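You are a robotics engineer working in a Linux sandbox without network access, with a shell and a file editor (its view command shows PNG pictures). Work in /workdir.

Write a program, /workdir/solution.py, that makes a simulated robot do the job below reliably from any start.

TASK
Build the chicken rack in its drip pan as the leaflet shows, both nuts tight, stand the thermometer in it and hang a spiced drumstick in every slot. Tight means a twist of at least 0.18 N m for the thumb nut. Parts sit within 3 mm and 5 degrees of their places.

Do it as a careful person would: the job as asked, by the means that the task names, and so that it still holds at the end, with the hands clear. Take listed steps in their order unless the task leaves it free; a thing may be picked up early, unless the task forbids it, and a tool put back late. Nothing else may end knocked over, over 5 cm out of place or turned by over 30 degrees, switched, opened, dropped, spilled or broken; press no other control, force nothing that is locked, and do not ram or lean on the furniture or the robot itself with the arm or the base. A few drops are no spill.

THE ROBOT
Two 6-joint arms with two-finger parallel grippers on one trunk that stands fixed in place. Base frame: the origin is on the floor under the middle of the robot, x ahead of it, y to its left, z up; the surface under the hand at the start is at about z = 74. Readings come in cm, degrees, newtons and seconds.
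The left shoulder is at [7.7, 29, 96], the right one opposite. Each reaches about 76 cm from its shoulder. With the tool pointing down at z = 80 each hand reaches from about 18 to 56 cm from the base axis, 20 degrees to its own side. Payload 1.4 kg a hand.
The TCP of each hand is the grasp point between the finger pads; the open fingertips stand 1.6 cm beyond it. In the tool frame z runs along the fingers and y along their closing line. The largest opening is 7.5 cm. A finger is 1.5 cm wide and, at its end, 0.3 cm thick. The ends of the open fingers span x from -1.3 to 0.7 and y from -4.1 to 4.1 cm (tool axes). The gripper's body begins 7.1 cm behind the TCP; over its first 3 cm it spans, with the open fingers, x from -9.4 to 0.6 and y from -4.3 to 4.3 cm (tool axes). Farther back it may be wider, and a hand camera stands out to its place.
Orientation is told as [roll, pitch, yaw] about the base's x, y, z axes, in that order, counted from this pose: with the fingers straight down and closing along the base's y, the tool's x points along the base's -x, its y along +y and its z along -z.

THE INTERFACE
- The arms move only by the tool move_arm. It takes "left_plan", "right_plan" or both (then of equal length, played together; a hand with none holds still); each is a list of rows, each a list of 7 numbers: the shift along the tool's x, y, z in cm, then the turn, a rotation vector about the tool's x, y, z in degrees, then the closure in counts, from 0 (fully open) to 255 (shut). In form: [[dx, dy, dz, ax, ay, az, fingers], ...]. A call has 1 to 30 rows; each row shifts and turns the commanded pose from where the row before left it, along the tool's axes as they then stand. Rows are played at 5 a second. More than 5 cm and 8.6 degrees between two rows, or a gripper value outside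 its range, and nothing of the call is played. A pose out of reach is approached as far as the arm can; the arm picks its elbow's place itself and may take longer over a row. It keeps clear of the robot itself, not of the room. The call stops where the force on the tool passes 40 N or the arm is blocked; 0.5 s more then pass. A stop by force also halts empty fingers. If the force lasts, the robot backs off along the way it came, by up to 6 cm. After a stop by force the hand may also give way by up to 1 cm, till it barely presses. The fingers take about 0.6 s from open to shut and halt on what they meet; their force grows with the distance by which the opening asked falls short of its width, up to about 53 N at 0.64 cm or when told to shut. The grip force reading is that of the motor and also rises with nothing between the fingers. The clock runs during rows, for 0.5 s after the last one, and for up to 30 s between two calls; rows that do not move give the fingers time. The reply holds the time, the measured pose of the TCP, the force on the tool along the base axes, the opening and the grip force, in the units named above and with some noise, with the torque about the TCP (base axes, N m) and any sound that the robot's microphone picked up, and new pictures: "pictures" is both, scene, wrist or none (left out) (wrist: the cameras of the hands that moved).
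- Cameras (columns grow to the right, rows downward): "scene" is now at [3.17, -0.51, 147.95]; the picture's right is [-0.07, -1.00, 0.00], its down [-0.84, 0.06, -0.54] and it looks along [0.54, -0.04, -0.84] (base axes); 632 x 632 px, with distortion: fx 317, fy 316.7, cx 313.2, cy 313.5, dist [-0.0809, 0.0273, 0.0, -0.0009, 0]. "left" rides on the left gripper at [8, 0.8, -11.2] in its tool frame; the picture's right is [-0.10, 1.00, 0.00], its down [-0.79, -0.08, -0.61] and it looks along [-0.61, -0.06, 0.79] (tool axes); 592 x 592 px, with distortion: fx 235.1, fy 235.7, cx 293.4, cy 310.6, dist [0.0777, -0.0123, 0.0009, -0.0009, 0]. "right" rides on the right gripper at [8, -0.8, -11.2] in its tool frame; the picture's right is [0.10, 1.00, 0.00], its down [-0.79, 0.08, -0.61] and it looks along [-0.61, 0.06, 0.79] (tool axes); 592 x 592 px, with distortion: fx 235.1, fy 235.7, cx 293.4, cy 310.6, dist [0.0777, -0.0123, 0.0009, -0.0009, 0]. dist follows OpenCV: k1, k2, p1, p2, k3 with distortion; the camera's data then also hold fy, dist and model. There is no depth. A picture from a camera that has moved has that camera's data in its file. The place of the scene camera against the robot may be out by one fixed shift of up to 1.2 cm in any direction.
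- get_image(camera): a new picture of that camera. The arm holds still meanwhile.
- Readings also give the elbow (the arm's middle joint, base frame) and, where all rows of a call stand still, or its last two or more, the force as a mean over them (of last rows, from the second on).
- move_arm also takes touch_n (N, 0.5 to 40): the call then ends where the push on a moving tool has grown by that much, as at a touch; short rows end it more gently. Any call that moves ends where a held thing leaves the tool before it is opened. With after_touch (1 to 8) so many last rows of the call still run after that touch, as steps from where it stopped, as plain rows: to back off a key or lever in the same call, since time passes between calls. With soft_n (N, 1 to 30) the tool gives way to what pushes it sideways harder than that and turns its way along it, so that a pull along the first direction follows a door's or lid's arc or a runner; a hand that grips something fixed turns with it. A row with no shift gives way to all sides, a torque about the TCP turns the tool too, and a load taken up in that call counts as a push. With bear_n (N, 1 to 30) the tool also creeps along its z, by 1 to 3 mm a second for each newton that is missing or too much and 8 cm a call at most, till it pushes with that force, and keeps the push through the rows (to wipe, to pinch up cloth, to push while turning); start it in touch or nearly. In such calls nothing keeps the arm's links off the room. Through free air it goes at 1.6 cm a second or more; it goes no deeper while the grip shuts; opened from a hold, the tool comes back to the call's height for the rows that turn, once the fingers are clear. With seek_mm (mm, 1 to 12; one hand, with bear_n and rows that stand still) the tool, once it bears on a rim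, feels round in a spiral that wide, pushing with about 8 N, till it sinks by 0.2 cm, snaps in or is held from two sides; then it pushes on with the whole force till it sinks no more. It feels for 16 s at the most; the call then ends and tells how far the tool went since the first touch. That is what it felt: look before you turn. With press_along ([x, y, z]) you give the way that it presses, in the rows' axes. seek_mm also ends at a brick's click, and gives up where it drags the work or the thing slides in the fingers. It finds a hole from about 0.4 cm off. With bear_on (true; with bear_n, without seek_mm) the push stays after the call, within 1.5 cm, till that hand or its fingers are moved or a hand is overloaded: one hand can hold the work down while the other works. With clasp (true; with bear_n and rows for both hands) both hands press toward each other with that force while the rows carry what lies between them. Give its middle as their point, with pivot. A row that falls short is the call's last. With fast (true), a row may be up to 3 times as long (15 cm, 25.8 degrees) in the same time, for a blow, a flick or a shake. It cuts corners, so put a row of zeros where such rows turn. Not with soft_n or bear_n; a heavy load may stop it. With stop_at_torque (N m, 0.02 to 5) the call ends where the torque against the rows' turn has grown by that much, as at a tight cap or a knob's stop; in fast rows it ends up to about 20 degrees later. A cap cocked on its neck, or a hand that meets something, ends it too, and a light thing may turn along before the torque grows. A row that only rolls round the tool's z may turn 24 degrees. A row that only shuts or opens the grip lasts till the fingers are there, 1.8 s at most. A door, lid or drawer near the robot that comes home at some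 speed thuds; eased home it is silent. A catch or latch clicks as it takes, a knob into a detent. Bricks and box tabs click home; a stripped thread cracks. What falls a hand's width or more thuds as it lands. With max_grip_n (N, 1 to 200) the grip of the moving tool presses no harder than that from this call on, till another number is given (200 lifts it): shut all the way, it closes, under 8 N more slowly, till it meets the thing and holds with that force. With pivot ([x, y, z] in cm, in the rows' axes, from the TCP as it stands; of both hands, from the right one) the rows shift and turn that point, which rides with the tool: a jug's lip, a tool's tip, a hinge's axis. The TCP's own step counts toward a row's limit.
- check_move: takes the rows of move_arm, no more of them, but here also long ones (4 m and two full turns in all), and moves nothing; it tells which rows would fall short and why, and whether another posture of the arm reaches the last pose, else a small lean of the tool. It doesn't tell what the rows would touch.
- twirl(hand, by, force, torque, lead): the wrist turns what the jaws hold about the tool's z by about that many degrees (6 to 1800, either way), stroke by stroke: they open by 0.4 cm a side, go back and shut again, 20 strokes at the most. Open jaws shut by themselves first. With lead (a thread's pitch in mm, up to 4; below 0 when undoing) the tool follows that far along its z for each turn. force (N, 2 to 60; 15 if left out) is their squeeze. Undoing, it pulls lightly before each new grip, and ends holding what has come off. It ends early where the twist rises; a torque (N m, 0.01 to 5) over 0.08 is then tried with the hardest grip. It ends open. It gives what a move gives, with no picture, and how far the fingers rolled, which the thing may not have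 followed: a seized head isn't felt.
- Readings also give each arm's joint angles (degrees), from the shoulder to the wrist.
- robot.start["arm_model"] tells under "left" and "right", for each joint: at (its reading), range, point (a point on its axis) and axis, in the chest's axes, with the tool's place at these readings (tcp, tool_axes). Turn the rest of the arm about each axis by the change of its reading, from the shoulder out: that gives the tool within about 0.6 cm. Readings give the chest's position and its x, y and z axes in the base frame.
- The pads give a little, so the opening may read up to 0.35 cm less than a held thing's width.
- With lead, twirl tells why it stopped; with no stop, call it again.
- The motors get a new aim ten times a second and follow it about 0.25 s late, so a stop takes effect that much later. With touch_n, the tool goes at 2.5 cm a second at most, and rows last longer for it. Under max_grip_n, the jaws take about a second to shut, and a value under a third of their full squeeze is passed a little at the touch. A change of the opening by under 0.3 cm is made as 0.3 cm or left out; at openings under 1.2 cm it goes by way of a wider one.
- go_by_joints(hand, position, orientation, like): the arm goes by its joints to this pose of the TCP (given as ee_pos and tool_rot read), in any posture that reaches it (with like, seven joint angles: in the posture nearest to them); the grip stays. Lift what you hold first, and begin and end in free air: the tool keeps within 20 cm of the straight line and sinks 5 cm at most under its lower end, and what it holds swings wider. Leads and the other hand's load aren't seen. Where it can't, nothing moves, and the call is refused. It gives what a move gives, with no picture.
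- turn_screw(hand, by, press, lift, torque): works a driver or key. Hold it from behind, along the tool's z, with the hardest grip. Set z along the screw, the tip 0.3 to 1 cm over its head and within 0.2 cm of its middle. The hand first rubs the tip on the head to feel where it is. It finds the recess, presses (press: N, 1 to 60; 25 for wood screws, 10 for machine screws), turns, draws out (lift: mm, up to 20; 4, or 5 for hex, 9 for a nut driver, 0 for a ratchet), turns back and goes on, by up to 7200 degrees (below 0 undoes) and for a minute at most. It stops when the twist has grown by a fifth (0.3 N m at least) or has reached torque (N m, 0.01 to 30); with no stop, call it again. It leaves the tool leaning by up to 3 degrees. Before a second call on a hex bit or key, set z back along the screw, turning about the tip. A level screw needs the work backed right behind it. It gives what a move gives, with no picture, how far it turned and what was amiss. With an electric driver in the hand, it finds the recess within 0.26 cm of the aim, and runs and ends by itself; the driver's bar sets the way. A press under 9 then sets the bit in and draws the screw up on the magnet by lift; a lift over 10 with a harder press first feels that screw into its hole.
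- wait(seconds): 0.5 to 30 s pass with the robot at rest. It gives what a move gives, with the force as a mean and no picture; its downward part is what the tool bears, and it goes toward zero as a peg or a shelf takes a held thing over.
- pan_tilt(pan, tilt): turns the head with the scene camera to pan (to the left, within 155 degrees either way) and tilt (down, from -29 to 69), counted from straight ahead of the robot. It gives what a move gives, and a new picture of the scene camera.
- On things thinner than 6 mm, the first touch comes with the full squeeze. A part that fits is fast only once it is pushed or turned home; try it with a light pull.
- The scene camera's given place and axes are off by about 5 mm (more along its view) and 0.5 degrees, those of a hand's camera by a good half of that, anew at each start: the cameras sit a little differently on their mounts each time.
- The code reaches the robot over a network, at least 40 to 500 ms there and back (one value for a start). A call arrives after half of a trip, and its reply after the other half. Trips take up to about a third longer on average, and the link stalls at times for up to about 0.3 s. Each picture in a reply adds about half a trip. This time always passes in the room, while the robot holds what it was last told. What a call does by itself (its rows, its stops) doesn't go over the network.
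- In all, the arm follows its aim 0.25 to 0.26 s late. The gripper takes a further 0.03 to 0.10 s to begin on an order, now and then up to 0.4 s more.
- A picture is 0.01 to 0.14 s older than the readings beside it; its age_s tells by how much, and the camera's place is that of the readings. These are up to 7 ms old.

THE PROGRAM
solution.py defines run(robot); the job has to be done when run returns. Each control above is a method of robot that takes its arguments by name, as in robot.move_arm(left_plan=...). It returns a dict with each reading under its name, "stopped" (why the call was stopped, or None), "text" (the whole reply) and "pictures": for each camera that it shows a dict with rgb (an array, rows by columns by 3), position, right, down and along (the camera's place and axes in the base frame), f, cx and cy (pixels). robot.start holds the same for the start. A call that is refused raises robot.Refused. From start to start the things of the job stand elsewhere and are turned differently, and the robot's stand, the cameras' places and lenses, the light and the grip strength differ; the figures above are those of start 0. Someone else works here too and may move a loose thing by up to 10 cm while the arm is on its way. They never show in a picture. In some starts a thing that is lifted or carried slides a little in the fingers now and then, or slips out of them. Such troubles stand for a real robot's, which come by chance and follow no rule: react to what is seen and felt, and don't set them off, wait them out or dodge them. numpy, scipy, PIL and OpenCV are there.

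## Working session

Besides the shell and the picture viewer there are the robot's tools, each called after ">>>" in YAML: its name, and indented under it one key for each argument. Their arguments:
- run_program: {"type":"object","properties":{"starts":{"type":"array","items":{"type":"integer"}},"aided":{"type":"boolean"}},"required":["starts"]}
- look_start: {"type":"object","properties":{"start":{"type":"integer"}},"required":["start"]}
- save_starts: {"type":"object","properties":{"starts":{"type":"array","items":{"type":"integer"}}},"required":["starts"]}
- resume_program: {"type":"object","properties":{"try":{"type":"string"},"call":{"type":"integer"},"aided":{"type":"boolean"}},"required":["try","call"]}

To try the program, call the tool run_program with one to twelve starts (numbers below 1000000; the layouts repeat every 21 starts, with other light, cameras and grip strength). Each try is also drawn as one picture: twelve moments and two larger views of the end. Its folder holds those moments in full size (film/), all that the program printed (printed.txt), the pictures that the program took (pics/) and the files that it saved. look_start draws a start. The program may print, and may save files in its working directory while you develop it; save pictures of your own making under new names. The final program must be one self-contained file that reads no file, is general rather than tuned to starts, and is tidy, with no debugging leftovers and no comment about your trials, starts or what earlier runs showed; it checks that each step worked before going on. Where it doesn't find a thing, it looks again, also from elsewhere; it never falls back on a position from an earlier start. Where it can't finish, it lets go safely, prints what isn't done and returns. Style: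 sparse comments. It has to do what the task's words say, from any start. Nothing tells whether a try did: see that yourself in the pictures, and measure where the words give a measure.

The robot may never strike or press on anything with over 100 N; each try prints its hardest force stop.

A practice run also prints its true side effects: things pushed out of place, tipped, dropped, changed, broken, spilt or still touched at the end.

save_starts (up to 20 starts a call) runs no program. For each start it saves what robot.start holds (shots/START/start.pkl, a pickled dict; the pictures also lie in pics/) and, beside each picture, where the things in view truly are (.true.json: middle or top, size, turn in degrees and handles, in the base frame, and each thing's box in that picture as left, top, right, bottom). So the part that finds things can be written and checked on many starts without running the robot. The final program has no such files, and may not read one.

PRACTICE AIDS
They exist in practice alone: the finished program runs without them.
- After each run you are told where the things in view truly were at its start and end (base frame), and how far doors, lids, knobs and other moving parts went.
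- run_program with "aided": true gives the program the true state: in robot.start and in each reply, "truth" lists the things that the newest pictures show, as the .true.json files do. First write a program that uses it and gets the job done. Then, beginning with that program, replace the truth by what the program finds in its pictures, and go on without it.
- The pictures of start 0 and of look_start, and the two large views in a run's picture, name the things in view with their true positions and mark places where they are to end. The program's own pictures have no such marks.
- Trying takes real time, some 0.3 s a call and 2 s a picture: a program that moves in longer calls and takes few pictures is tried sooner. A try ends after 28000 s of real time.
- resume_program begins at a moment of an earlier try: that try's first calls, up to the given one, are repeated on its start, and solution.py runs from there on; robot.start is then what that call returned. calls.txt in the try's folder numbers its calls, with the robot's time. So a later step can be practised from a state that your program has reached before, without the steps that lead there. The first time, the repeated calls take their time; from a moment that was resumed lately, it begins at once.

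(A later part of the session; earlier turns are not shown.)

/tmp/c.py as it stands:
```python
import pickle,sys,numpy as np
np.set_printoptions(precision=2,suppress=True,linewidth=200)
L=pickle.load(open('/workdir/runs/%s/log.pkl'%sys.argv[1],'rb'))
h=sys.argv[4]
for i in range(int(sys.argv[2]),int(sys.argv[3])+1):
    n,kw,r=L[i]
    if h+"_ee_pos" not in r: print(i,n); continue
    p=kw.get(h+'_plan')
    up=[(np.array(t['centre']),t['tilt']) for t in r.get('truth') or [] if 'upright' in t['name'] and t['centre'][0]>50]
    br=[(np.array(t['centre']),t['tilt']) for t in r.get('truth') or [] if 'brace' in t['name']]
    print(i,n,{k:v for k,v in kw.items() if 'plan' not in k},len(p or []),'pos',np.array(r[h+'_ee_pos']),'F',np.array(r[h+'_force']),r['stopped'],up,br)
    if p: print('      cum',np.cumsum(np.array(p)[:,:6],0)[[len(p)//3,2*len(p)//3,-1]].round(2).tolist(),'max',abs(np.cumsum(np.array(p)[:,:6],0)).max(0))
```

```bash
cd /workdir && cat src/l_job.py
```

```text
# ---------------------------------------------------------------- the job

CRADLE = FLOOR + FOOT + 0.6
RAIL = FLOOR + SHOULDER
BOSS = 2.0
HANG = PLATE - 4.48
KNOB_OUT = 3.4
ENTRY = (7.5, 5, KNOB_OUT + 0.3)
OVERRUN = 0.1  # a pushed knob ends this far ahead of the fingertips
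NUT_TRAVEL = 0.6
PITCH = 0.1
FREE_TURN = 0.88 * 360 * NUT_TRAVEL / PITCH
SNUG, ENOUGH, TIGHT = 0.1, 0.23, 0.33
PAN_RANGE = (35.0, 47.0)
FRAME = ('upright', 'brace', 'rail', 'nut')
TRIES = 7


def bridging(T, half, near, far):
    """The pose T with its near and far ends raised."""
    return T @ pose((near + far) / 2 * Z, Ry(math.degrees((near - far) / (2 * half))))


class Job(Carrier):
    turned = FREE_TURN
    retrying = 0
    trouble = None
    looked_over = False

    def in_pan(self, *point):
        return self.world.pose(self.pan) @ pose(point)

    def post(self, end):
        return max(self.world.all('upright'), key=lambda t: end * t.local[0, 3])

    def across(self, height, level):
        """The pose midway between the uprights, as they stand at that height."""
        near, far = (apply(self.world.pose(self.post(end)), height * Z) for end in (-1, 1))
        T = self.in_pan(0, 0, level)
        return pose(np.r_[(near + far)[:2] / 2, T[2, 3]], Rz(heading(far - near) - heading(T[:, 0])) @ T[:3, :3])

    def watch(self, arm, points, *unlike):
        """Brings up the other hand for a second view; gives both cameras."""
        other = self.arms[arm.other]
        self.face(other, points, 16, 35, 15, [np.mean(points, 0) - self.world.camera(arm.hand)[0][:3, 3], *unlike])
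        return [arm.hand, other.hand]

    def descent(self, tip):
        """The line along which a tip of the held thing goes down: that of the shoulder alone, if it is steep enough."""
        rates = self.hop.arm.rates(apply(self.hop.thing.local, tip))[:3, 1]
        return rates / rates[2] if angle(rates / rates[2], Z) < 17 else Z

    def level(self, T, tip):
        """Takes a tip of the held thing up or down to its height in that pose; it may touch."""
        arm, point = self.hop.arm, apply(self.hop.thing.local, tip)
        if self.descent(tip) is Z:
            arm.glide(self.aim(T), 0.25, 0 * Z, point)
        else:
            arm.dip(self.miss(T, tip)[2], point)

    def hover(self, entry, aside, cameras, within, tip):
        """Sets a tip of the held thing just over its place in the entry pose, or a little aside."""
        arm, thing, line = self.hop.arm, self.hop.thing, self.descent(tip)

        def place():
            return shifted(entry(), aside + 0.45 * line)

        if self.miss(place(), tip)[2] > 0:
            arm.glide(self.aim(place()), point=apply(thing.local, tip))
        else:
            self.level(place(), tip)
        for k in range(3):
            before = self.pan.local
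            self.confirm(cameras, self.pan, thing)
            say('  over', self.miss(place(), tip))  # DEV
            if k and norm(gap(before, self.pan.local)) > 0.5 and norm(self.miss(place(), tip)[:2]) > 0.6:
                self.world.unsettle(thing, 0.3)
                raise Trouble('the %s drags the pan along' % thing.kind)
            hemmed_in = not thing.free.all()  # the run-up of a fine correction would push an upright over
            if arm.settle(self.aim(place()), apply(thing.local, tip), within, line, 0 if hemmed_in else 5) < 2.5:
                break
            if hemmed_in:
                arm.glide(self.aim(place()), 0.25, 0 * Z, apply(thing.local, tip))

    def seat(self, entry, cameras, within, tip=(0, 0, 0), size=(0.25, 0.25, 0), swing=0, deeper=0.0):
        """Lowers a tip of the held thing into the opening that it meets at the entry pose, feeling about if need be."""
        arm, thing = self.hop.arm, self.hop.thing

        def height():
            return self.miss(entry(), tip)[2]

        for attempt in range(7):
            self.hover(entry, 0.06 * math.sqrt(attempt) * (Rz(137 * attempt) @ X) * np.sign(size), cameras, within, tip)
            for k in range(2):
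                if height() > -0.35:
                    self.level(shifted(entry(), -0.55 * Z), tip)
                    say('  down', self.miss(entry(), tip), arm.force, self.descent(tip))  # DEV
                blocked = height() > -0.2 - deeper * bool(attempt)
                if blocked and not k and (swing or attempt % 2 or self.descent(tip) is Z or not size[0]):
                    here, wide = self.aim(shifted(entry(), (height() - 0.05) * Z)), np.array(size) * (1 + attempt / 12)
                    arm.stir(here, apply(thing.local, tip), wide, 0.6 + 0.1 * attempt, swing)
                    say('  stir', self.miss(entry(), tip), arm.force)  # DEV
            if height() < -0.3:
                if deeper:  # a long thing that has not gone in tips in the fingers instead
                    self.level(shifted(entry(), -(0.55 + deeper) * Z), tip)
                    self.world.unsettle(thing, 0.06)
                    say('  deep', self.miss(entry(), tip), arm.force)  # DEV
                self.confirm(cameras, self.pan, thing)
                say('  seen', self.miss(entry(), tip))  # DEV
                if height() < -0.25 - 0.8 * deeper and norm(self.miss(entry(), tip)[:2]) < 0.45:
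                    return
        raise Trouble('the %s did not go in' % thing.kind)

    def check(self, thing, goal, cameras, tips, within):
        """Makes sure that a thing sits in its place."""
        world = self.world
        self.jostle()
        world.loosen(thing, (0.08, 0.08, 0.15, 1, 0.7, 0.5))
        for _ in range(2):
            self.confirm(cameras, self.pan, thing)
            say('  left', *[gap(goal(), world.pose(thing), tip)[:3] for tip in tips])  # DEV
            if all((abs(gap(goal(), world.pose(thing), tip)[:3]) < within).all() for tip in tips):
                thing.done = True
                return thing
            world.unsettle(thing, 0.15)
        raise Trouble('the %s does not sit right' % thing.kind)

    def leave(self, goal, cameras, tips):
        return self.check(self.let_go(self.pan), goal, cameras, tips, 0.3)

    def review(self, thing):
        """Opens the step of a part again if it has been pushed out of its place."""
        before = thing.local
        self.seek(thing)
        thing.done &= bool(norm(gap(before, thing.local) / np.repeat([0.7, 5 + 15 * (thing.kind in ROUND)], 3)) < 1)
        if not thing.done:
            raise Trouble('the %s has left its place' % thing.kind)

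    def jostle(self):
        """Allows for the play of the uprights in their seats."""
        for t in self.world.all('upright'):
            if t.done:
                self.world.loosen(t, (0.04, 0.04, 0, 0.03, 0.03, 0.3))

    def shift_pan(self, goal):
        world, T = self.world, self.world.pose(self.pan)
        way = [between(T, goal, 0.5), goal]
        hop = cheapest(self.hops(self.pan, self.options(self.pan, [T, T], 1.6), self.options(self.pan, way, 1.0), way))
        if not hop:
            return
        self.take(hop)
        hop.arm.glide(self.aim(goal), 0.4, 2 * unit(gap(T, goal)[:3]))
        self.let_go()
        T = world.pose(self.pan)
        world.put(self.pan, pose((*T[:2, 3], TABLE), Rz(heading(T[:, 0]))), lying(0.4, 1.5))
        self.confirm([hop.arm.hand], self.pan)

    def place_pan(self):
        """Slides the pan along the table, if that is needed to reach all of the rack."""
        T = self.world.pose(self.pan)
        if self.pan.done or PAN_RANGE[0] < T[0, 3] < PAN_RANGE[1]:
            return
        if self.hop:
            self.discard()
        way = max(np.clip(T[0, 3], PAN_RANGE[0] + 3, PAN_RANGE[1] - 3), self.on_top(12.5, 0)[0]) - T[0, 3]
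        goals = [shifted(T, way * Rz(a) @ X) for a in range(-20, 21, 5)]
        self.shift_pan(max(goals, key=lambda goal: room_for(self.world, self.pan, goal)))
        self.pan.done = True

    def fit_upright(self, end):
        def goal():
            return self.in_pan(end * SPAN, 0, FLOOR)

        arm = self.bring('upright', lambda: from_above(goal()))
        cameras = self.watch(arm, apply(goal(), [(0, -4, 1), (0, 4, 1)]))
        self.confirm(cameras, self.pan, arm.load)
        self.seat(lambda: shifted(goal(), (SEAT - FLOOR) * Z), cameras, (0.07, 0.07, 0.25, 1, 1.5, 0.5))
        arm.glide(self.aim(goal()), 0.25, -Z)
        thing = self.leave(goal, cameras, [(0, -5, 0), (0, 5, 0), (0, 0, 8)])
        self.world.assume(thing, lambda T: [*T[:2, 2], T[2, 3] - FLOOR], [0.001, 0.001, 0.03])

    def fit_brace(self):
        def goal(near=0.0, far=0.0):
            return bridging(self.across(CHEEK, CRADLE), 12.5, near, far)

        def way():
            """Its near end goes up to the near upright first; the raised far end then swings in."""
            slanted = [pose((x - 12.85, 0, 2), Rz(a) @ Ry(-13)) @ pose(12.85 * X)
                       for x, a in ((1.8, 10), (0.13, 8), (0.13, 0))]
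            return [goal() @ T for T in slanted + [pose(1.8 * Z), pose()]]

        for post in self.world.all('upright') * bool(self.retrying):
            self.review(post)
        brace = self.rack_part('brace', (0, 0, CRADLE))
        if brace and self.retrying in (2, 4, 6) and self.check_brace(brace, goal):
            return
        arm = self.bring('brace', way)
        brace, outside = arm.load, self.miss(goal())[2] > 4
        # Between the uprights it cannot slide lengthwise, whatever the pictures suggest.
        brace.free[0] = outside
        cameras = self.watch(arm, apply(goal(), [(-12, 0, 1), (-10, 0, 3)]), Z)
        for k in (1, 2) if outside else ():
            self.confirm(cameras, self.pan, brace)
            arm.glide(self.aim(way()[k]))
            if k == 1:
                arm.settle(self.aim(way()[k]), brace.local[:3, 3], (0.1, 0.3, 0.25, 2, 1, 1))
                brace.free[0] = 0
            say('  in', self.miss(way()[k]), arm.force)  # DEV
        self.confirm(cameras, self.pan, brace)
        self.seat(lambda: goal(1.1, 2.4), cameras, (0.12, 0.07, 0.25, 2, 0.8, 0.7), -12.5 * X, (0, 0.3, 0), deeper=0.5)

        # Loose between the fingers and led from side to side, it drops into its far cradle too.
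        low = shifted(arm.tool, goal()[:3, 1:3] @ (0.3 * Z - apply(inv(goal()) @ arm.tool, 1.2 * Z))[1:])
        with contextlib.suppress(Dropped):
            arm.jaws(0, 3)  # eased first, so that it does not roll as the jaws part
        with contextlib.suppress(Dropped):
            arm.jaws(1.53)
        for y in (0.6, -0.6, 0.9, -0.9, 0):
            for _ in range(2):
                with contextlib.suppress(Dropped):
                    arm.glide(shifted(low, y * goal()[:3, 1]), 0.15, 0 * Z)
                    break
        self.let_go(self.pan)
        if not self.check_brace(brace, goal):
            raise Trouble('the brace does not sit right')

    def check_brace(self, brace, goal):
        """Tells from both sides whether each end lies in its cradle, on it or beside it, or whether it has rolled."""
        self.world.put(brace, goal(), lying(0.1, 0.3), self.pan)
        for arm in sorted(self.arms.values(), key=lambda arm: -norm(gap(arm.tool, goal())[:3])):
            self.face(arm, apply(goal(), np.outer([-11, -6, 0, 6, 11], X)), 20, 35, 25, [X, Z])
        views = [self.picture(hand) for hand in HANDS]
        self.world.match(views, [], [brace])
        poses = [goal(near, far) @ pose((a + b) / 2 * Y, Rz(math.degrees((b - a) / 25)))
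                 for (near, a), (far, b) in itertools.product([(0, 0), (1.1, 0), (0, 1.8), (0, -1.8)], repeat=2)]
        poses += [goal(0.65, 0.65) @ pose(R=Rx(roll)) for roll in (45, -45)]
        score, wrong = self.world.choose(views, brace, poses, 0.22 + 0.015 * self.retrying)
        say('  left', *[gap(goal(), self.world.pose(brace), tip)[:3] for tip in (-12 * X, 12 * X)])  # DEV
        brace.free[0], brace.lost = 0, score < SEEN + (0.2 if wrong else 0.1 - 0.03 * self.retrying)
        if brace.lost:
            raise Trouble('the brace is not where it was')
        brace.done = not wrong
        return brace.done

    def fit_rail(self):
        def goal():
            return self.across(STUD_TOP, RAIL)

        def onto(end, near, far):
            T, top = bridging(goal(), SPAN, near, far), apply(self.world.pose(self.post(end)), STUD_TOP * Z)
            return shifted(T, (top - apply(T, end * SPAN * X)) * [1, 1, 0])

        arm, stud = self.bring('rail', lambda: from_above(goal())), STUD_TOP - SHOULDER
        cameras = self.watch(arm, apply(goal(), [(-SPAN, 0, 1), (-SPAN, 0, -2), (-12, 0, 4)]))
        self.confirm(cameras, self.pan, arm.load)
        self.seat(lambda: onto(-1, stud, stud + 1.3), cameras, (0.04, 0.04, 0.25, 2, 0.8, 0.4), -SPAN * X)
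        cameras = self.watch(arm, apply(goal(), [(SPAN, 0, 1), (SPAN, 0, -2), (12, 0, 2.5)]))
        self.seat(lambda: onto(1, 0.3, stud), cameras, (0.04, 0.04, 0.25, 2, 0.6, 0.7), SPAN * X)
        arm.glide(self.aim(goal()), 0.25, -Z)
        self.leave(goal, cameras, [(x, y, 0) for x in (-SPAN, SPAN) for y in (-2, 2)])

    def rack_part(self, kind, point):
        parts = [t for t in self.world.all(kind) if t.known and t.parent is self.pan]
        return next((t for t in parts if norm(t.local[:3, 3] - point) < 2), None)

    def feel_stud(self, entry, cameras):
        """Rests the held nut on the stud, beside its hole; gives its height there."""
        arm, nut = self.hop.arm, self.hop.thing
        self.hover(entry, 0.4 * Y, cameras, (0.15, 0.1, 0.3, 2, 2, 30), 0 * Z)
        for _ in range(2):
            self.level(shifted(entry(), 0.4 * Y - 0.55 * Z), 0 * Z)
        say('  felt', self.miss(entry()), arm.force)  # DEV
        if self.miss(entry())[2] < -0.42:
            self.world.unsettle(nut, 0.3)
            raise Trouble('the nut does not meet its stud')
        self.world.unsettle(nut, 0.08)
        self.world.assume(nut, lambda T: gap(entry(), arm.tool @ T)[2:3], [0.05])
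        self.confirm(cameras, self.pan, nut)
        say('  felt', self.miss(entry()), arm.force)  # DEV
        return self.miss(entry())[2]

    def fit_nut(self, end):
        def goal(height=0.0):
            return pose(apply(self.world.pose(self.post(end)), (SHOULDER + PLATE + height) * Z))

        nut = self.rack_part('nut', (end * SPAN, 0, RAIL + PLATE))
        if not nut or gap(goal(), self.world.pose(nut))[2] > NUT_TRAVEL + 0.3:
            arm = self.bring('nut', lambda: from_above(goal()))
            nut = arm.load
            points = np.r_[1.5 * circle(6) + 0.7 * Z, [-0.5 * Z, -2.5 * Z]]
            cameras = self.watch(arm, apply(self.world.pose(nut), points))
            self.confirm(cameras, self.pan, nut)
            top = 1.08 + self.feel_stud(lambda: goal(1.15), cameras)
            first, last = sweep(arm, nut, goal()[:3, 3], inv(nut.local))
            swing = np.clip((first - last) / 2 - abs(wrap((first + last) / 2)), 5, 35)
            self.seat(lambda: goal(top), cameras, (0.04, 0.04, 0.25, 2, 2, 30), size=(0.17, 0.17, 0), swing=swing)
            self.level(goal(top - 0.7), 0 * Z)
            say('  home', self.miss(goal(top)), arm.force)  # DEV
            self.turned = 0
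            self.leave(lambda: goal(NUT_TRAVEL), cameras, [0 * Z, 2 * Z]).done = False
        self.tighten(nut, goal)

    def tighten(self, nut, goal):
        """Screws the nut down stroke by stroke, until the torque is well above what it was while it ran free."""
        world = self.world
        for elbow in (STRETCHED, STRETCHED - 4, 0):
            options = [(arm, grip.pose, *sweep(arm, nut, goal()[:3, 3], grip.pose, elbow))
                       for arm in self.arms.values() for grip in GRIPS['nut'] if grip.pose[2, 2] < -0.25]
            arm, grip, first, last = max(options, key=lambda o: min(o[2] - o[3], 200) * (150 - angle(o[1][:3, 2], -Z))
                                         - norm(o[0].tool[:3, 3] - goal()[:3, 3]))
            if first - last >= 24:
                break
        if first - last < 10:
            raise Trouble('the nut is out of reach')
        point, opening, lag = inv(grip)[:3, 3], 4.2, np.zeros(3)
        say('TURN', arm.hand, first, last, angle(grip[:3, 2], -Z))  # DEV

        def tool(a):
            return pose(world.pose(nut)[:3, 3], Rz(a)) @ grip

        def now():
            return (first + last) / 2 + wrap(heading((arm.tool @ inv(grip))[:, 0]) - (first + last) / 2)

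        def swing(to, rest=0, push=None, aside=0 * Z):
            a = now()
            rows = 3 + int(max(abs(to - a) / 14, abs(arm.solve(tool(to)) - arm.q)[:5].max() / 5))
            path = [shifted(tool(a + t * (to - a)), t * aside) for t in eased(rows)]
            arm.follow(arm.solve(np.array(path)), rest, push, point, fast=bool(abs(to - a) > 5 * rows))
            return a - now()

        def locate():
            world.loosen(nut, (0.02, 0.02, 0.05, 0, 0, 0))
            self.confirm([arm.hand, 'scene'], self.pan)
            stud = apply(inv(world.pose(self.pan)), goal()[:3, 3])
            world.assume(nut, lambda T: [*T[:2, 2], *(T[:2, 3] - stud[:2])], [0.005, 0.005, 0.03, 0.03])

        def take_hold(look):
            """Swings the open fingers back, allowing for how they fell short of the nut before, and shuts them."""
            for k in range(5):
                if k:
                    swing(first - 14)
                swing(first, aside=lag)
                miss = gap(arm.tool, tool(first), point)[:3]
                lag[:] = np.clip(lag + 0.6 * miss, -0.4, 0.4)
                if look or k == 3:
                    locate()
                    look, miss = False, gap(arm.tool, tool(first), point)[:3]
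                say('  back', miss, lag)  # DEV
                if norm(miss) < 0.25 + 0.05 * k:
                    arm.jaws(0, 200 if self.turned + first - last > FREE_TURN else 30)
                    if 2.4 < arm.width < 3.2:
                        return
                    arm.jaws(opening)
                    look = True
            nut.lost = True
            raise Trouble('the fingers missed the nut')

        def tight():
            return torques[-1] > TIGHT or sum(torque > ENOUGH for torque in torques[-9:]) > 4

        def screw():
            step = 8 if torques[-1] > SNUG else max(22, FREE_TURN - 1.5 * (first - last) - 100 - self.turned)
            step = max(swing(max(last, now() - step), 2, -Z), 4)
            self.turned += step
            nut.local = shifted(nut.local, -np.clip(gap(goal(), world.pose(nut))[2], 0, PITCH * step / 360) * Z)
            reading = arm.reply[arm.hand + '_ft_torque'][2]
            if self.turned < FREE_TURN and reading < 2 * TIGHT:
                idle.append((now(), reading))
            else:
                nearest = sorted(idle, key=lambda entry: abs(entry[0] - now()))[:3]
                torques.append(reading - np.median([free for _, free in nearest] or 0.05))
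            say('  stroke %.0f at %.0f sum %.0f' % (step, now(), self.turned), 'h %.2f' % gap(goal(), world.pose(nut))[2], gap(tool(now()), arm.tool, point)[:5], arm.force, arm.reply[arm.hand + '_ft_torque'], arm.width, '%.2f' % torques[-1])  # DEV

        middle = (first + last) / 2
        away = unit(Z - tool(middle)[:3, 2])
        if arm.clearance(arm.solve(np.array([shifted(tool(a), BACK * away) for a in (first, middle, last)]))).min() < 2:
            self.park(self.arms[arm.other])
        arm.jaws(opening)
        arm.travel(arm.solve(shifted(tool(middle), BACK * away)))
        self.confirm([arm.hand], self.pan, nut)
        arm.glide(tool(middle))
        idle, torques, most = [], [0], max(self.turned, FREE_TURN) + 1200
        for stroke in itertools.count():
            take_hold(stroke % 4 == 0)
            while now() > last + 5 and not tight() and self.turned < most:
                screw()
            arm.closure = round(255 * (1 - opening / OPEN))
            arm.follow([arm.q], 1, 0 * Z)
            if tight() or self.turned >= most:
                break
        say('TIGHT', '%.0f' % self.turned, '%.2f' % torques[-1], stroke)  # DEV
        arm.shift(BACK * unit(Z - arm.tool[:3, 2]))
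        self.jostle()
        self.confirm([arm.hand], self.pan, nut)
        if not tight() or gap(goal(), world.pose(nut))[2] > 0.25:
            raise Trouble('the nut is not tight')
        nut.done = True

    def fit_thermometer(self):
        def goal(height=0.0):
            return pose(apply(self.world.pose(self.world.one('rail')), BOSS * Z) + (height - 2.95) * Z)

        arm = self.bring('thermometer', lambda: [goal(9.5), goal(4.5), goal()])
        cameras = self.watch(arm, apply(goal(), [3 * Z, 7 * Z]))
        self.confirm(cameras, self.pan, arm.load)
        if self.miss(goal())[2] > 6:
            self.seat(lambda: goal(7.1), cameras, (0.06, 0.06, 0.25, 2, 2, 30), -4.15 * Z)
        for height in (5, 3, 1.5, 0):
            arm.glide(self.aim(goal(height)), 0.4, 0 * Z)
            say('  down', self.miss(goal()), arm.force)  # DEV
        self.leave(goal, cameras, [3.5 * Z])

    def slide_in(self, goal):
        """Leads a drumstick into a slot with its knob raised, and lets go a little short of its place."""
        neck, unsure = 3.6 * Z, self.retrying
        for _ in range(3):
            arm = self.bring('drumstick', lambda: [goal(out, 0.9) for out in ENTRY])
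            world, thing, cameras, taken = self.world, arm.load, [arm.hand], arm.load.local
            unsure += not self.confirm(cameras, self.pan, thing) or norm(gap(taken, thing.local, neck)[:3]) > 0.3
            if not self.slid(taken):
                break
        if unsure:
            cameras = self.watch(arm, apply(world.pose(thing), [KNOB * Z, 0 * Z, -4 * Z]))
            world.unsettle(thing, 0.3)
            self.confirm(cameras[::-1], self.pan, thing)
        for _ in range(2):
            if norm(self.miss(goal(5.8, 0.9), neck) / np.repeat([1, 12], 3)) > 0.8:
                arm.glide(self.aim(goal(5.8, 0.9)))
                self.confirm(cameras, self.pan, thing)
        arm.settle(self.aim(goal(5.8, 0.9)), apply(thing.local, neck), (0.1, 0.3, 0.15, 4, 4, 5))
        arm.glide(self.aim(goal(ENTRY[-1], 0.9)), 0.5, 0 * Z)
        self.confirm(cameras, self.pan, thing)
        say('  in', self.miss(goal(), neck), arm.force)  # DEV
        if (abs(self.miss(goal(), KNOB * Z)[:2]) > (0.6, 0.85)).any():
            raise Trouble('the drumstick did not go into its slot')
        self.level(goal(ENTRY[-1], 0.2), neck)
        off = self.miss(goal(), KNOB * Z)[:3] * [0, 1, 0]
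        world.put(self.let_go(self.pan), shifted(goal(), off), np.zeros(6), self.pan)
        return thing, cameras

    def push_home(self, thing, goal):
        """Pushes a knob along its slot with the shut fingertips, which stop where it is home."""
        outward, grips = unit(gap(goal(), goal(9))[:3]), GRIPS['drumstick']
        turns = [(arm, reach.cost + grips[i].cost, (goal() @ reach.spin @ grips[i].pose)[:3, :3])
                 for (arm, i), reach in self.options(thing, [goal(out, 0.9) for out in ENTRY], 1.0).items()]
        arm, _, R = min(turns, key=lambda option: option[1] + 3 * outward @ option[2][:, 2])

        def tool(out, height=0.3):
            return pose(apply(goal(out + 1.5, height), KNOB * Z), R) @ pose(-1.2 * Z)

        def room(T):
            return gripper_shape(0.2).distance(apply(inv(T) @ goal(), KNOB_SKIN)).min()

        self.park(self.arms[arm.other])
        arm.jaws(0.2)
        arm.travel(arm.solve(tool(6, 1)))
        arm.glide(tool(5.2))
        self.confirm([arm.hand], self.pan)
        arm.settle(tool(5.2), TIP * Z, (0.2, 0.4, 0.15, 6, 6, 6))
        stop = OVERRUN + min(out for out in np.arange(KNOB_OUT - 0.4, 4.7, 0.02) if room(tool(out)) > 0)
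        for k in range(3):
            if k:
                arm.glide(tool(4.8), 0.5, 0 * Z)
            arm.glide(tool(stop), 0.3, 0 * Z)
            short = room(arm.tool) - OVERRUN
            say('  pushed', arm.hand, R[:, 2], gap(tool(stop), arm.tool, TIP * Z)[:3], arm.force, 'stop %.2f short %.2f' % (stop, short))  # DEV
            if short < 0.1:
                break
            stop -= 0.6 * min(short, 0.25)
        arm.shift(2.5 * (outward + Z))
        arm.jaws(3.5)
        self.world.put(thing, goal(), np.zeros(6), self.pan)
        return [arm.hand]

    def hang_drumstick(self, side, x):
        world = self.world

        def goal(out=KNOB_OUT, height=0.0):
            T = world.pose(world.one('rail'))
            return pose(apply(T, (x, side * out, 0)) + (HANG + height) * Z, Rz(heading(T[:, 0]) + 90))

        def off():
            return apply(inv(goal()), world.pose(thing)[:3, 3]) * [side, 1, 1]

        def hanging():
            return (abs(off()) < (1.3, 0.5, 0.5)).all()

        def check(cameras):
            world.loosen(thing, (0.1, 0.25, 0.1, 0.5, 0.5, 0))
            seen = self.confirm(cameras, self.pan, thing)
            say('  hung', off(), seen)  # DEV
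            if not (seen and hanging()):
                cameras = self.watch(self.arms[cameras[0]], apply(goal(), [KNOB * Z, 0 * Z, -4 * Z]))
                world.unsettle(thing, 0.2)
                if not (self.confirm(cameras, self.pan, thing) and hanging()):
                    raise Trouble('the drumstick does not hang right')

        thing = self.rack_part('drumstick', (x, side * KNOB_OUT, RAIL + HANG))
        if not (thing and hanging()):
            thing, cameras = self.slide_in(goal)
            check(cameras)
        # One that hangs is not given up because the pushes keep failing.
        thing.done = self.retrying > 3
        for _ in range(2):
            check(self.push_home(thing, goal))
            if off()[0] < 0.24:
                break
        thing.done = True

    def look_over(self):
        """Looks at the finished rack from both sides, and more closely at what does not show in its place."""
        world = self.world
        for hand, arm in self.arms.items():
            row = [t for t in world.things if t.kind in STALK and t.done and SIDE[hand] * t.local[1, 3] > -1]
            self.park(self.arms[arm.other])
            self.face(arm, [self.in_pan(x, SIDE[hand] * 5, RAIL - 4)[:3, 3] for x in SLOTS], 22, 35, 15, [X, Z])
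            self.confirm([hand], self.pan)
            edges = world.match([self.views[-1]], row, search=False)
            say('  over', np.array([edges[t][0] / max(edges[t][1], 1e-3) for t in row]))  # DEV
            for thing in row:
                if edges[thing][0] < SEEN * edges[thing][1] - 0.3:
                    self.review(thing)
        self.looked_over = True

    def steps(self):
        """The leaflet's steps: their names, the part and where it ends in the pan, and what does it."""
        ends, bind = {1: 'far', -1: 'near'}, functools.partial
        for end in (1, -1):
            yield 'the %s upright' % ends[end], 'upright', (end * SPAN, 0, FLOOR), bind(self.fit_upright, end)
        yield 'the brace', 'brace', (0, 0, CRADLE), self.fit_brace
        yield 'the rail', 'rail', (0, 0, RAIL), self.fit_rail
        for end in (-1, 1):
            yield 'the %s nut' % ends[end], 'nut', (end * SPAN, 0, RAIL + PLATE), bind(self.fit_nut, end)
        yield 'the thermometer', 'thermometer', (0, 0, RAIL + BOSS - 2.95), self.fit_thermometer
        for n, (side, x) in enumerate(itertools.product((-1, 1), SLOTS[::-1]), 1):
            yield 'drumstick %d' % n, 'drumstick', (x, side * KNOB_OUT, RAIL + HANG), bind(self.hang_drumstick, side, x)

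    def open_steps(self):
        parts = [(name, self.rack_part(kind, point), action) for name, kind, point, action in self.steps()]
        steps = {name: action for name, part, action in parts if not (part and part.done)}
        if not self.looked_over:
            steps['the last check'] = self.look_over
        if self.home is not None and 'the thermometer' not in steps:
            return {'putting back the block': self.put_back, **steps}
        return steps

    def attempt(self, action):
        try:
            action()
            return True
        except (Trouble, self.robot.Refused, ValueError, IndexError) as trouble:
            self.trouble = trouble
            say('TROUBLE', trouble, [f.name + str(f.lineno) for f in traceback.extract_tb(trouble.__traceback__)[1:] if f.name[-1] != '2'])  # DEV
            return False

    def work(self):
        for hand in HANDS:
            self.world.see_fingers(self.world.view(hand, self.robot.start['pictures'][hand]))
        if any(self.attempt(self.survey) for _ in range(3)):
            for thing in self.world.things:
                if thing.kind in GRIPS and not thing.known:
                    self.attempt(functools.partial(self.seek, thing))
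            self.build()

    def build(self):
        """Works through the steps; one that keeps failing is left out, unless the rack does not stand without it."""
        tries = collections.Counter()
        while True:
            steps = [step for step in self.open_steps().items() if tries[step[0]] < TRIES or step[0].endswith(FRAME)]
            if not steps or tries[steps[0][0]] == TRIES:
                break
            name, action = steps[0]
            self.retrying, tries[name] = tries[name], tries[name] + 1
            say('STEP', name, self.arms['right'].reply['time'], self.arms['left'].reply['time']); checkpoint(self, name)  # DEV
            if self.attempt(self.place_pan) and self.attempt(action):
                for arm in self.arms.values():
                    arm.mishaps.clear()
            else:
                print('Trouble with %s: %s.' % (name, self.trouble))
                for _ in range(2):
                    if self.attempt(lambda: self.recover(isinstance(self.trouble, Dropped), self.retrying % 2)):
                        break
        for _ in range(3):
            if self.hop:
                self.attempt(self.discard)
        for arm in self.arms.values():
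            self.attempt(functools.partial(self.park, arm))
```

```bash
cd /workdir && cat src/h_motion.py; v/py /tmp/c.py 048_start157 83 90 right
```

```text
# ---------------------------------------------------------------- moving

# By how many degrees each joint trails its aim: friction, its growth with the load, sag, a bias and two ripples.
DRAG = np.r_[0.38, 0.44, 0.42, 0.57, 0.65, 0.74,
             0, 0.14, 0.14, 0.08, 0.19, 0,
             0, -0.02, -0.03, -0.01, -0.09, 0,
             np.zeros(18)]
DRAG_SD = np.outer([0.08, 0.02, 0.015, 0.08, 0.07, 0.09], [0.8, 1, 1.3, 1.2, 1, 1.2]).ravel()
STRETCHED = 46  # with a straighter elbow the arm follows its aim unsteadily
RUN_UP = 0.7
STIFFNESS = np.radians([80, 80, 80, 10, 10, 10])
LEVER = np.radians([45, 45, 35, 24, 18, 10])
MARGIN = 3.0
SWAY = 1.0


class Trouble(Exception):
    """A step did not work and has to be tried afresh."""


class Dropped(Trouble):
    """The fingers no longer press on what they held."""


def eased(n):
    return 0.5 - 0.5 * np.cos(np.linspace(0, math.pi, n + 1)[1:])


class Arm:
    """Moves one arm between true poses, allowing for its errors and for the friction of its soft joints."""

    def __init__(self, robot, world, hand):
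        self.robot, self.world, self.hand = robot, world, hand
        self.other = HANDS[hand == 'left']
        self.closure = self.floor = 0
        self.drag, self.drag_doubt = np.r_[DRAG, 0], np.diag(np.r_[DRAG_SD, 0] ** 2)
        self.mishaps = []
        self.reply = robot.start

    @property
    def q(self):
        return self.world.joints(self.hand)

    @property
    def aim(self):
        return self.world.aim[self.hand]

    @property
    def tool(self):
        return self.world.pose(self.hand)

    @property
    def load(self):
        return self.world.held(self.hand)

    @property
    def width(self):
        return self.world.width[self.hand]

    @property
    def force(self):
        return np.array(self.reply[self.hand + '_force'])

    def solve(self, T):
        return inverse(self.hand, inv(self.world.base(self.hand)) @ T)

    def balls(self, hand, postures, own):
        T, points, axes = chain(hand, np.asarray(postures))
        centres = np.concatenate([arm_balls(hand, points, axes),
                                  own[:, :3] @ T[:, :3, :3].transpose(0, 2, 1) + T[:, None, :3, 3]], 1)
        return apply(self.world.base(hand), centres.reshape(-1, 3)), np.tile(np.r_[ARM_RADII, own[:, 3]], len(T))

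    def clearance(self, postures, width=None, skip=(), load=None, apart=1.5, enough=MARGIN + 1):
        """The least room about the arm and its load at each posture."""
        own = gripper_shape(round(self.width if width is None else width, 1)).balls
        allowed = self.allowed(postures, own, enough)
        if load:
            own = np.r_[own, np.c_[apply(load.local, load.shape.balls[:, :3]), load.shape.balls[:, 3]]]
        P, r = self.balls(self.hand, postures, own)
        room = STAND.distance(P, r + enough + 1)
        room = np.minimum(np.maximum(room - 1, np.minimum(room, r + 0.55)), P[:, 2] - self.floor)
        room.reshape(len(postures), -1)[:, :3] = ARM_RADII[:3] + enough
        for t in self.world.things:
            if t.known and t not in skip and t.parent != self.hand:
                room = t.shape.distance(apply(inv(self.world.pose(t)), P), room)
        if apart:
            Q, s = self.balls(self.other, [self.world.joints(self.other)], gripper_shape(OPEN).balls[::2])
            room = np.minimum(room, (cdist(P, Q) - s - apart).min(1))
        return np.minimum((room - r).reshape(len(postures), -1).min(1), allowed)

    def allowed(self, postures, own, enough):
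        """The room before the robot halts a hand that, by the joints as read, comes near its body."""
        T = forward(self.hand, postures - self.world.joint_error(self.hand, self.q))
        own = own[(own[:, 0] < 1) & (own[:, 2] < -4)]
        P = own[:, :3] @ T[:, :3, :3].transpose(0, 2, 1) + T[:, None, :3, 3]
        r = np.tile(own[:, 3] + 1.1, len(T))
        return (STAND.distance(P.reshape(-1, 3), r + enough) - r).reshape(len(T), -1).min(1)

    def wariness(self, postures):
        """A cost for postures near those in which something went wrong."""
        return sum(2 * np.exp(-np.linalg.norm((postures - q) * LEVER, axis=-1) / 9) for q in self.mishaps)

    def route(self, goal):
        """Postures that lead to the goal by straight moves of the joints, clear of everything."""
        ends, rng = np.array([self.q, goal]), self.world.rng
        room, ups, care = self.clearance(ends, load=self.load), forward(self.hand, ends)[:, 2, :3], 1.0

        def free(a, b):
            Q = np.linspace(a, b, 2 + int(norm((b - a) * LEVER) / 1.5))
            sway = norm(ups[0] - ups[1]) + SWAY / care
            if self.load and cdist(forward(self.hand, Q)[:, 2, :3], ups).sum(1).max() > sway:
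                return False
            away = np.linalg.norm((Q[:, None] - ends) * LEVER, axis=2)
            need = (np.minimum(0.7 * room, room - 0.1) + 0.12 * care * away).min(1)
            return (self.clearance(Q, load=self.load) >= np.minimum(need, MARGIN * care)).all()

        def nearest(tree, q):
            return min(tree, key=lambda branch: norm((branch[-1] - q) * LEVER))

        if free(*ends):
            return [goal]
        trees = [[[ends[0]]], [[goal]]]
        for i in range(3000):
            mine, other, care = trees[i % 2], trees[1 - i % 2], max(0.25, 1 - i / 1500)
            aim = ends[0] + rng.random() * (goal - ends[0]) + rng.normal([0, -15, -5, 0, 0, 0], 8 + i % 121 / 4)
            if i % 6 < 2:
                T = forward(self.hand, mine[rng.integers(len(mine))][-1])
                aim = inverse(self.hand, shifted(T, rng.normal([-6, 0, 3], 4)))
            branch = nearest(mine, aim)
            step = np.clip(aim, *LIMITS.T) - branch[-1]
            q = branch[-1] + step * min(1, rng.choice([5, 12, 30]) / (norm(step * LEVER) + 1e-6))
            if free(branch[-1], q):
                mine.append(branch + [q])
                rest = nearest(other, q)
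                if free(q, rest[-1]):
                    path, short = (mine[-1] + rest[::-1])[::-1 if i % 2 else 1], []
                    while len(path) > 1:
                        path = path[next(k for k in range(len(path) - 1, 0, -1) if k == 1 or free(path[0], path[k])):]
                        short.append(path[0])
                    return short
        raise Trouble('no free way for the %s arm' % self.hand)

    def call(self, control, **arguments):
        """Tells whether the arm fell short of its command."""
        try:
            self.reply = getattr(self.robot, control)(**arguments)
        except self.robot.Refused as refusal:
            raise Trouble(str(refusal)) from None
        self.world.read(self.reply)
        stopped, short = self.reply['stopped'], 'out of reach' in self.reply['text']
        if stopped or short:
            self.world.adrift = set(HANDS)
            self.world.aim.update({h: tool_pose(self.reply, h) for h in (HANDS if stopped else [self.hand])})
        if stopped:
            raise (Dropped if 'left the tool' in stopped else Trouble)(stopped)
        return short

    def rebase(self):
        """After a stop the commanded pose is not known, so it is set anew to the pose as read."""
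        position, orientation, like = (self.reply[self.hand + k] for k in ('_ee_pos', '_tool_rot', '_joint angles'))
        aim = tool_pose(self.reply, self.hand)
        with contextlib.suppress(Trouble):
            if not self.call('go_by_joints', hand=self.hand, position=position, orientation=orientation, like=like):
                self.world.aim[self.hand] = aim
                self.world.adrift.discard(self.hand)

    def play(self, aims, rest=0, **options):
        """Commands these poses in rows that are rounded as the robot rounds them, so that no error builds up."""
        if self.hand in self.world.adrift and aims:
            self.rebase()
        rows, before, speed = [], self.aim, 3 if options.get('fast') else 1
        for T in aims:
            step = gap(before, T)
            for left in range(1 + int(max(norm(step[:3]) / 4.9, norm(step[3:]) / 8.5) / speed), 0, -1):
                rows.append(np.round(twist_of(inv(before) @ T) / left, 2))
                before = before @ twist(rows[-1])
        rows += [np.zeros(6)] * rest
        for k in range(0, len(rows), 30):
            plan = [[*map(float, row), self.closure] for row in rows[k:k + 30]]
            if self.call('move_arm', **{self.hand + '_plan': plan}, **options):
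                if norm(gap(self.aim, before) / np.repeat([1, 5], 3)) > 2.5:
                    raise Trouble('the %s arm fell short' % self.hand)
                break
            self.world.aim[self.hand] = functools.reduce(np.matmul, map(twist, rows[k:k + 30]), self.aim)

    def lead(self, q, side):
        """How the lead of the aim over each joint, as it slides to that side, depends on the drag."""
        burden = self.world.burden(self.hand, q) / STIFFNESS
        own = weight_torque(self.hand, q) / STIFFNESS
        terms = side, side * abs(own + self.drag[-1] * burden), own, np.ones(6), side, np.ones(6)
        return np.c_[np.hstack([np.diag(term) for term in terms]), -burden]

    def expect(self, mass):
        self.drag_doubt[-1] = self.drag_doubt[:, -1] = 0
        self.drag[-1], self.drag_doubt[-1, -1] = mass, (0.4 * mass) ** 2

    def learn(self, moved, run):
        """Updates the drag after a free move; run is how far each joint went since it last turned round."""
        keep = np.r_[np.ones(24), np.tile(np.exp(-abs(moved) / 25 - abs(moved).max() / 80 - 0.1 * (run != 0)), 2), 1]
        self.drag *= keep
        P = self.drag_doubt * np.outer(keep, keep) + np.diag((1 - keep ** 2) * np.r_[DRAG_SD, 0] ** 2)
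        slid = (abs(run) > 0.9 * RUN_UP) & (self.q[2] > 36)
        H = self.lead(self.world.q[self.hand], np.sign(run))[slid]
        trail = (inverse(self.hand, self.aim) - inverse(self.hand, self.world.told[self.hand]))[slid]
        surprise, weight = trail - H @ self.drag, np.linalg.inv(H @ P @ H.T + 0.15 ** 2 * np.eye(len(H)))
        untouched = surprise @ weight @ surprise < 30
        untouched or say('  touched %.0f' % (surprise @ weight @ surprise), surprise, self.force, self.q[2].round())  # DEV
        K = P @ H.T @ weight * untouched
        self.drag += K @ np.clip(surprise, -0.7, 0.7)
        self.drag[:-1] = np.clip(self.drag[:-1], DRAG - 4 * DRAG_SD, DRAG + 4 * DRAG_SD)
        self.drag_doubt = P - K @ H @ P

    def follow(self, path, rest=1, push=None, point=(0, 0, 0), **options):
        """Leads the joints through true postures, one for each row; a push, even of nought, means that it may touch."""
        world, hand = self.world, self.hand
        start, before, slack = world.q[hand], self.q, world.side[hand]
        frame = world.told[hand] @ inv(forward(hand, start))
        side, run, aims = np.zeros(6), np.zeros(6), []
        for true, force in zip(path, np.zeros((len(path), 3)) + (0 if push is None else push)):
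            step, before = true - before, true
            run = np.where(run * step < 0, 0, run) + step
            side, slack = np.clip(side + step / 0.08, -1, 1), np.clip(slack + step / 0.05, -1, 1)
            q = true - world.joint_error(hand, true, slack)
            aim = q + self.lead(q, side) @ self.drag + force_torque(hand, q, force, point) / STIFFNESS
            aims.append(frame @ forward(hand, np.clip(aim, LIMITS[:, 0] - 2.5, LIMITS[:, 1] + 2.5)))
        self.play(aims, rest, **options)
        self.learn(world.q[hand] - start, run * (push is None and hand not in world.adrift))

    def travel(self, goal):
        start = self.q
        for q in self.route(goal):
            rows = max(abs(q - start).max() / 4.5, norm((q - start) * LEVER) / 2.8)
            stops = np.linspace(start, q, 2 + int(rows / 22))
            for a, b in zip(stops, stops[1:]):
                self.follow([a + t * (b - a) for t in eased(3 + int(rows / (len(stops) - 1)))], 0)
            start = q

    def glide(self, goal, pace=0.7, push=None, point=(0, 0, 0)):
        """A slow straight move of the tool."""
        A, B = self.tool @ pose(point), goal @ pose(point)
        way = gap(A, B)
        steps = eased(3 + int(max(norm(way[:3]), norm(way[3:]) / 6) / pace))
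        path = self.solve(np.array([between(A, B, t) @ inv(pose(point)) for t in steps]))
        end = self.world.base(self.hand) @ forward(self.hand, np.clip(path[-1], *LIMITS.T))
        if spare(path).min() < -5 and norm(gap(end, goal)[:3]) > 1.2:
            raise Trouble('that is beyond the reach of the %s arm' % self.hand)
        self.follow(path, 1, push, point)

    def shift(self, way):
        """Moves the tool straight, as far along the way as the arm reaches."""
        goals = np.array([shifted(self.tool, t * way) for t in np.linspace(1, 0.2, 9)])
        self.glide(goals[np.argmax(np.minimum(spare(self.solve(goals)).min(1), -3))])

    def rates(self, point):
        return jacobian(self.hand, self.q, apply(forward(self.hand, self.q), point))

    def settle(self, goal, point, within, along=Z, tries=5):
        """Corrects by as few joints as will do, until a point of the tool lies on the given line through its goal."""
        scale = np.eye(6)
        scale[:2, 2] = -along[:2] / along[2]
        scale /= np.array(within)[:, None] * (1 + 1.5 * ramp(self.q[2], STRETCHED + 4, STRETCHED - 4))
        first = abs(scale @ gap(self.tool, goal, point)).max()
        for k in range(tries):
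            miss, J = scale @ gap(self.tool, goal, point), scale @ self.rates(point)
            if abs(miss).max() < 1 + 0.1 * k:
                break
            steps = [np.linalg.solve(J.T @ J + np.diag(reluctance), J.T @ miss)
                     for reluctance in itertools.product((0.1, 1e9), repeat=6)]
            scatter = 0.1 * np.linalg.norm(J, axis=0) * [1, 1.6, 2, 1.2, 1, 1] + 0.15
            self.nudge(min(steps, key=lambda s: norm(np.r_[miss - J @ s, scatter[abs(s) > 1e-3], 0.2 * s])))
        return first

    def nudge(self, step):
        """A joint sticks in a short step, so it takes a run-up from the side from which it came last."""
        goal = self.q + step * min(1, 4 / (abs(step).max() + 1e-9))
        short = (abs(step) > 1e-3) & (abs(step) < RUN_UP)
        start = np.where(short, goal - np.copysign(RUN_UP + 0.5 * abs(step), self.world.side[self.hand]), self.q)
        back = [self.q + t * (start - self.q) for t in (*eased(4), 1)] if short.any() else []
        self.follow(back + [start + t * (goal - start) for t in eased(3)])

    def dip(self, depth, point):
        """Lowers a point of the tool by the shoulder alone, so that no other joint slips."""
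        step = -depth / self.rates(point)[2, 1] * np.eye(6)[1]
        self.follow([self.q + t * step for t in eased(4)], 1, 0 * Z)

    def stir(self, goal, point, size, force, swing=0):
        """Bears down lightly on a point of the tool and leads it round a growing spiral, turning to and fro."""
        give = 0.573 * (self.rates(point)[2] ** 2 / STIFFNESS).sum()
        t = np.linspace(0.1, 1, 27)
        u = t[:, None] * (Rz(1080 * t + self.world.rng.uniform(0, 360)) @ X)
        u = np.r_[u, [0.3 * u[-1], 0 * Z]]
        push = force * np.cross(Z, u) * np.sign(size) - min(1.3 + 0.3 / give, 6) * Z
        turns = Rz(swing * np.sin(np.linspace(0, 2 * math.pi, len(u))))
        path = [pose(apply(goal, point) + v * size, R @ goal[:3, :3]) @ inv(pose(point)) for v, R in zip(u, turns)]
        self.follow(self.solve(np.array(path)), 1, push, point)

    def press(self, force, point=PAD):
        """Holds the posture and gives that force; with none, nothing springs when the fingers open."""
        self.follow([self.q], 0, force, point)

    def jaws(self, width, force=200):
        self.closure = int(np.clip(round(255 * (1 - width / OPEN)), 0, 255))
        self.play([], 1, max_grip_n=force)

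83 move_arm {'max_grip_n': 200} 1 pos [ 57.3  -46.49  87.34] F [0.8 0.6 2.9] None [(array([59.7, -1.1, 82.6]), 0), (array([ 57.2, -46.1,  82.2]), 0)] [(array([51. , 46. , 74.6]), 0)]
      cum [[0.0, 0.0, 0.0, 0.0, 0.0, 0.0], [0.0, 0.0, 0.0, 0.0, 0.0, 0.0], [0.0, 0.0, 0.0, 0.0, 0.0, 0.0]] max [0. 0. 0. 0. 0. 0.]
84 move_arm {} 9 pos [ 57.27 -46.39  90.78] F [-1.  -0.4 -3.4] None [(array([59.7, -1.1, 82.6]), 0), (array([ 57. , -46. ,  85.4]), 0)] [(array([51. , 46. , 74.6]), 0)]
      cum [[-5.06, 1.0, -4.03, -2.89, -2.89, 4.18], [-6.06, 0.99, -4.96, -2.74, -2.84, 4.03], [-6.01, 0.98, -4.93, -2.61, -2.78, 3.88]] max [6.06 1.02 4.96 2.91 2.91 4.22]
85 get_image
86 move_arm {} 7 pos [ 55.1  -39.24  95.24] F [ 2.3 -0.5 -1.4] None [(array([59.7, -1.1, 82.6]), 0), (array([ 54.2, -39.1,  90. ]), 7)] [(array([51. , 46. , 74.6]), 0)]
      cum [[2.0, -0.76, -3.37, -2.44, 2.65, -8.67], [2.78, -1.1, -6.8, -5.49, 3.58, -15.15], [3.17, -1.24, -8.28, -6.86, 3.93, -18.05]] max [ 3.17  1.24  8.28  6.86  3.93 18.05]
87 move_arm {} 23 pos [ 46.76  -8.02 120.68] F [ 1.3  0.3 -0.3] None [(array([59.7, -1.1, 82.6]), 0)] [(array([51. , 46. , 74.6]), 0)]
      cum [[0.67, 9.14, -11.43, -32.29, 1.12, -13.8], [-1.35, 22.04, -21.89, -67.36, -7.47, -36.1], [-6.21, 31.9, -27.44, -90.11, -20.12, -55.27]] max [ 6.21 31.9  27.44 90.11 20.12 55.27]
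88 move_arm {} 13 pos [ 43.45  -3.48 106.73] F [-0.1  1.   0.7] stopped in row 7 (right hand): the held thing left the tool; the commanded pose is now the measured one [(array([67.8, -1.1, 76.3]), 95), (array([65.5,  4.8, 77.2]), 104)] [(array([51. , 46. , 74.6]), 0)]
      cum [[11.96, 4.03, 5.39, -14.59, 14.79, -11.61], [23.67, 13.05, 11.36, -38.99, 24.51, -25.35], [27.72, 18.0, 14.34, -50.66, 25.49, -30.37]] max [27.72 18.   14.34 50.66 25.49 30.37]
89 move_arm {} 2 pos [ 43.47  -3.5  106.76] F [ 0.7  0.  -0.8] None [(array([67.8, -1.4, 75.9]), 97), (array([64.7,  5.2, 76.2]), 98)] [(array([51. , 46. , 74.6]), 0)]
      cum [[0.0, 0.0, 0.0, 0.0, 0.0, 0.0], [0.0, 0.0, 0.0, 0.0, 0.0, 0.0], [0.0, 0.0, 0.0, 0.0, 0.0, 0.0]] max [0. 0. 0. 0. 0. 0.]
90 move_arm {'max_grip_n': 200} 1 pos [ 43.46  -3.49 106.76] F [ 0.6 -0.6 -0.1] None [(array([67.8, -1.4, 75.9]), 97), (array([64.7,  5.2, 76.2]), 98)] [(array([51. , 46. , 74.6]), 0)]
      cum [[0.0, 0.0, 0.0, 0.0, 0.0, 0.0], [0.0, 0.0, 0.0, 0.0, 0.0, 0.0], [0.0, 0.0, 0.0, 0.0, 0.0, 0.0]] max [0. 0. 0. 0. 0. 0.]
```

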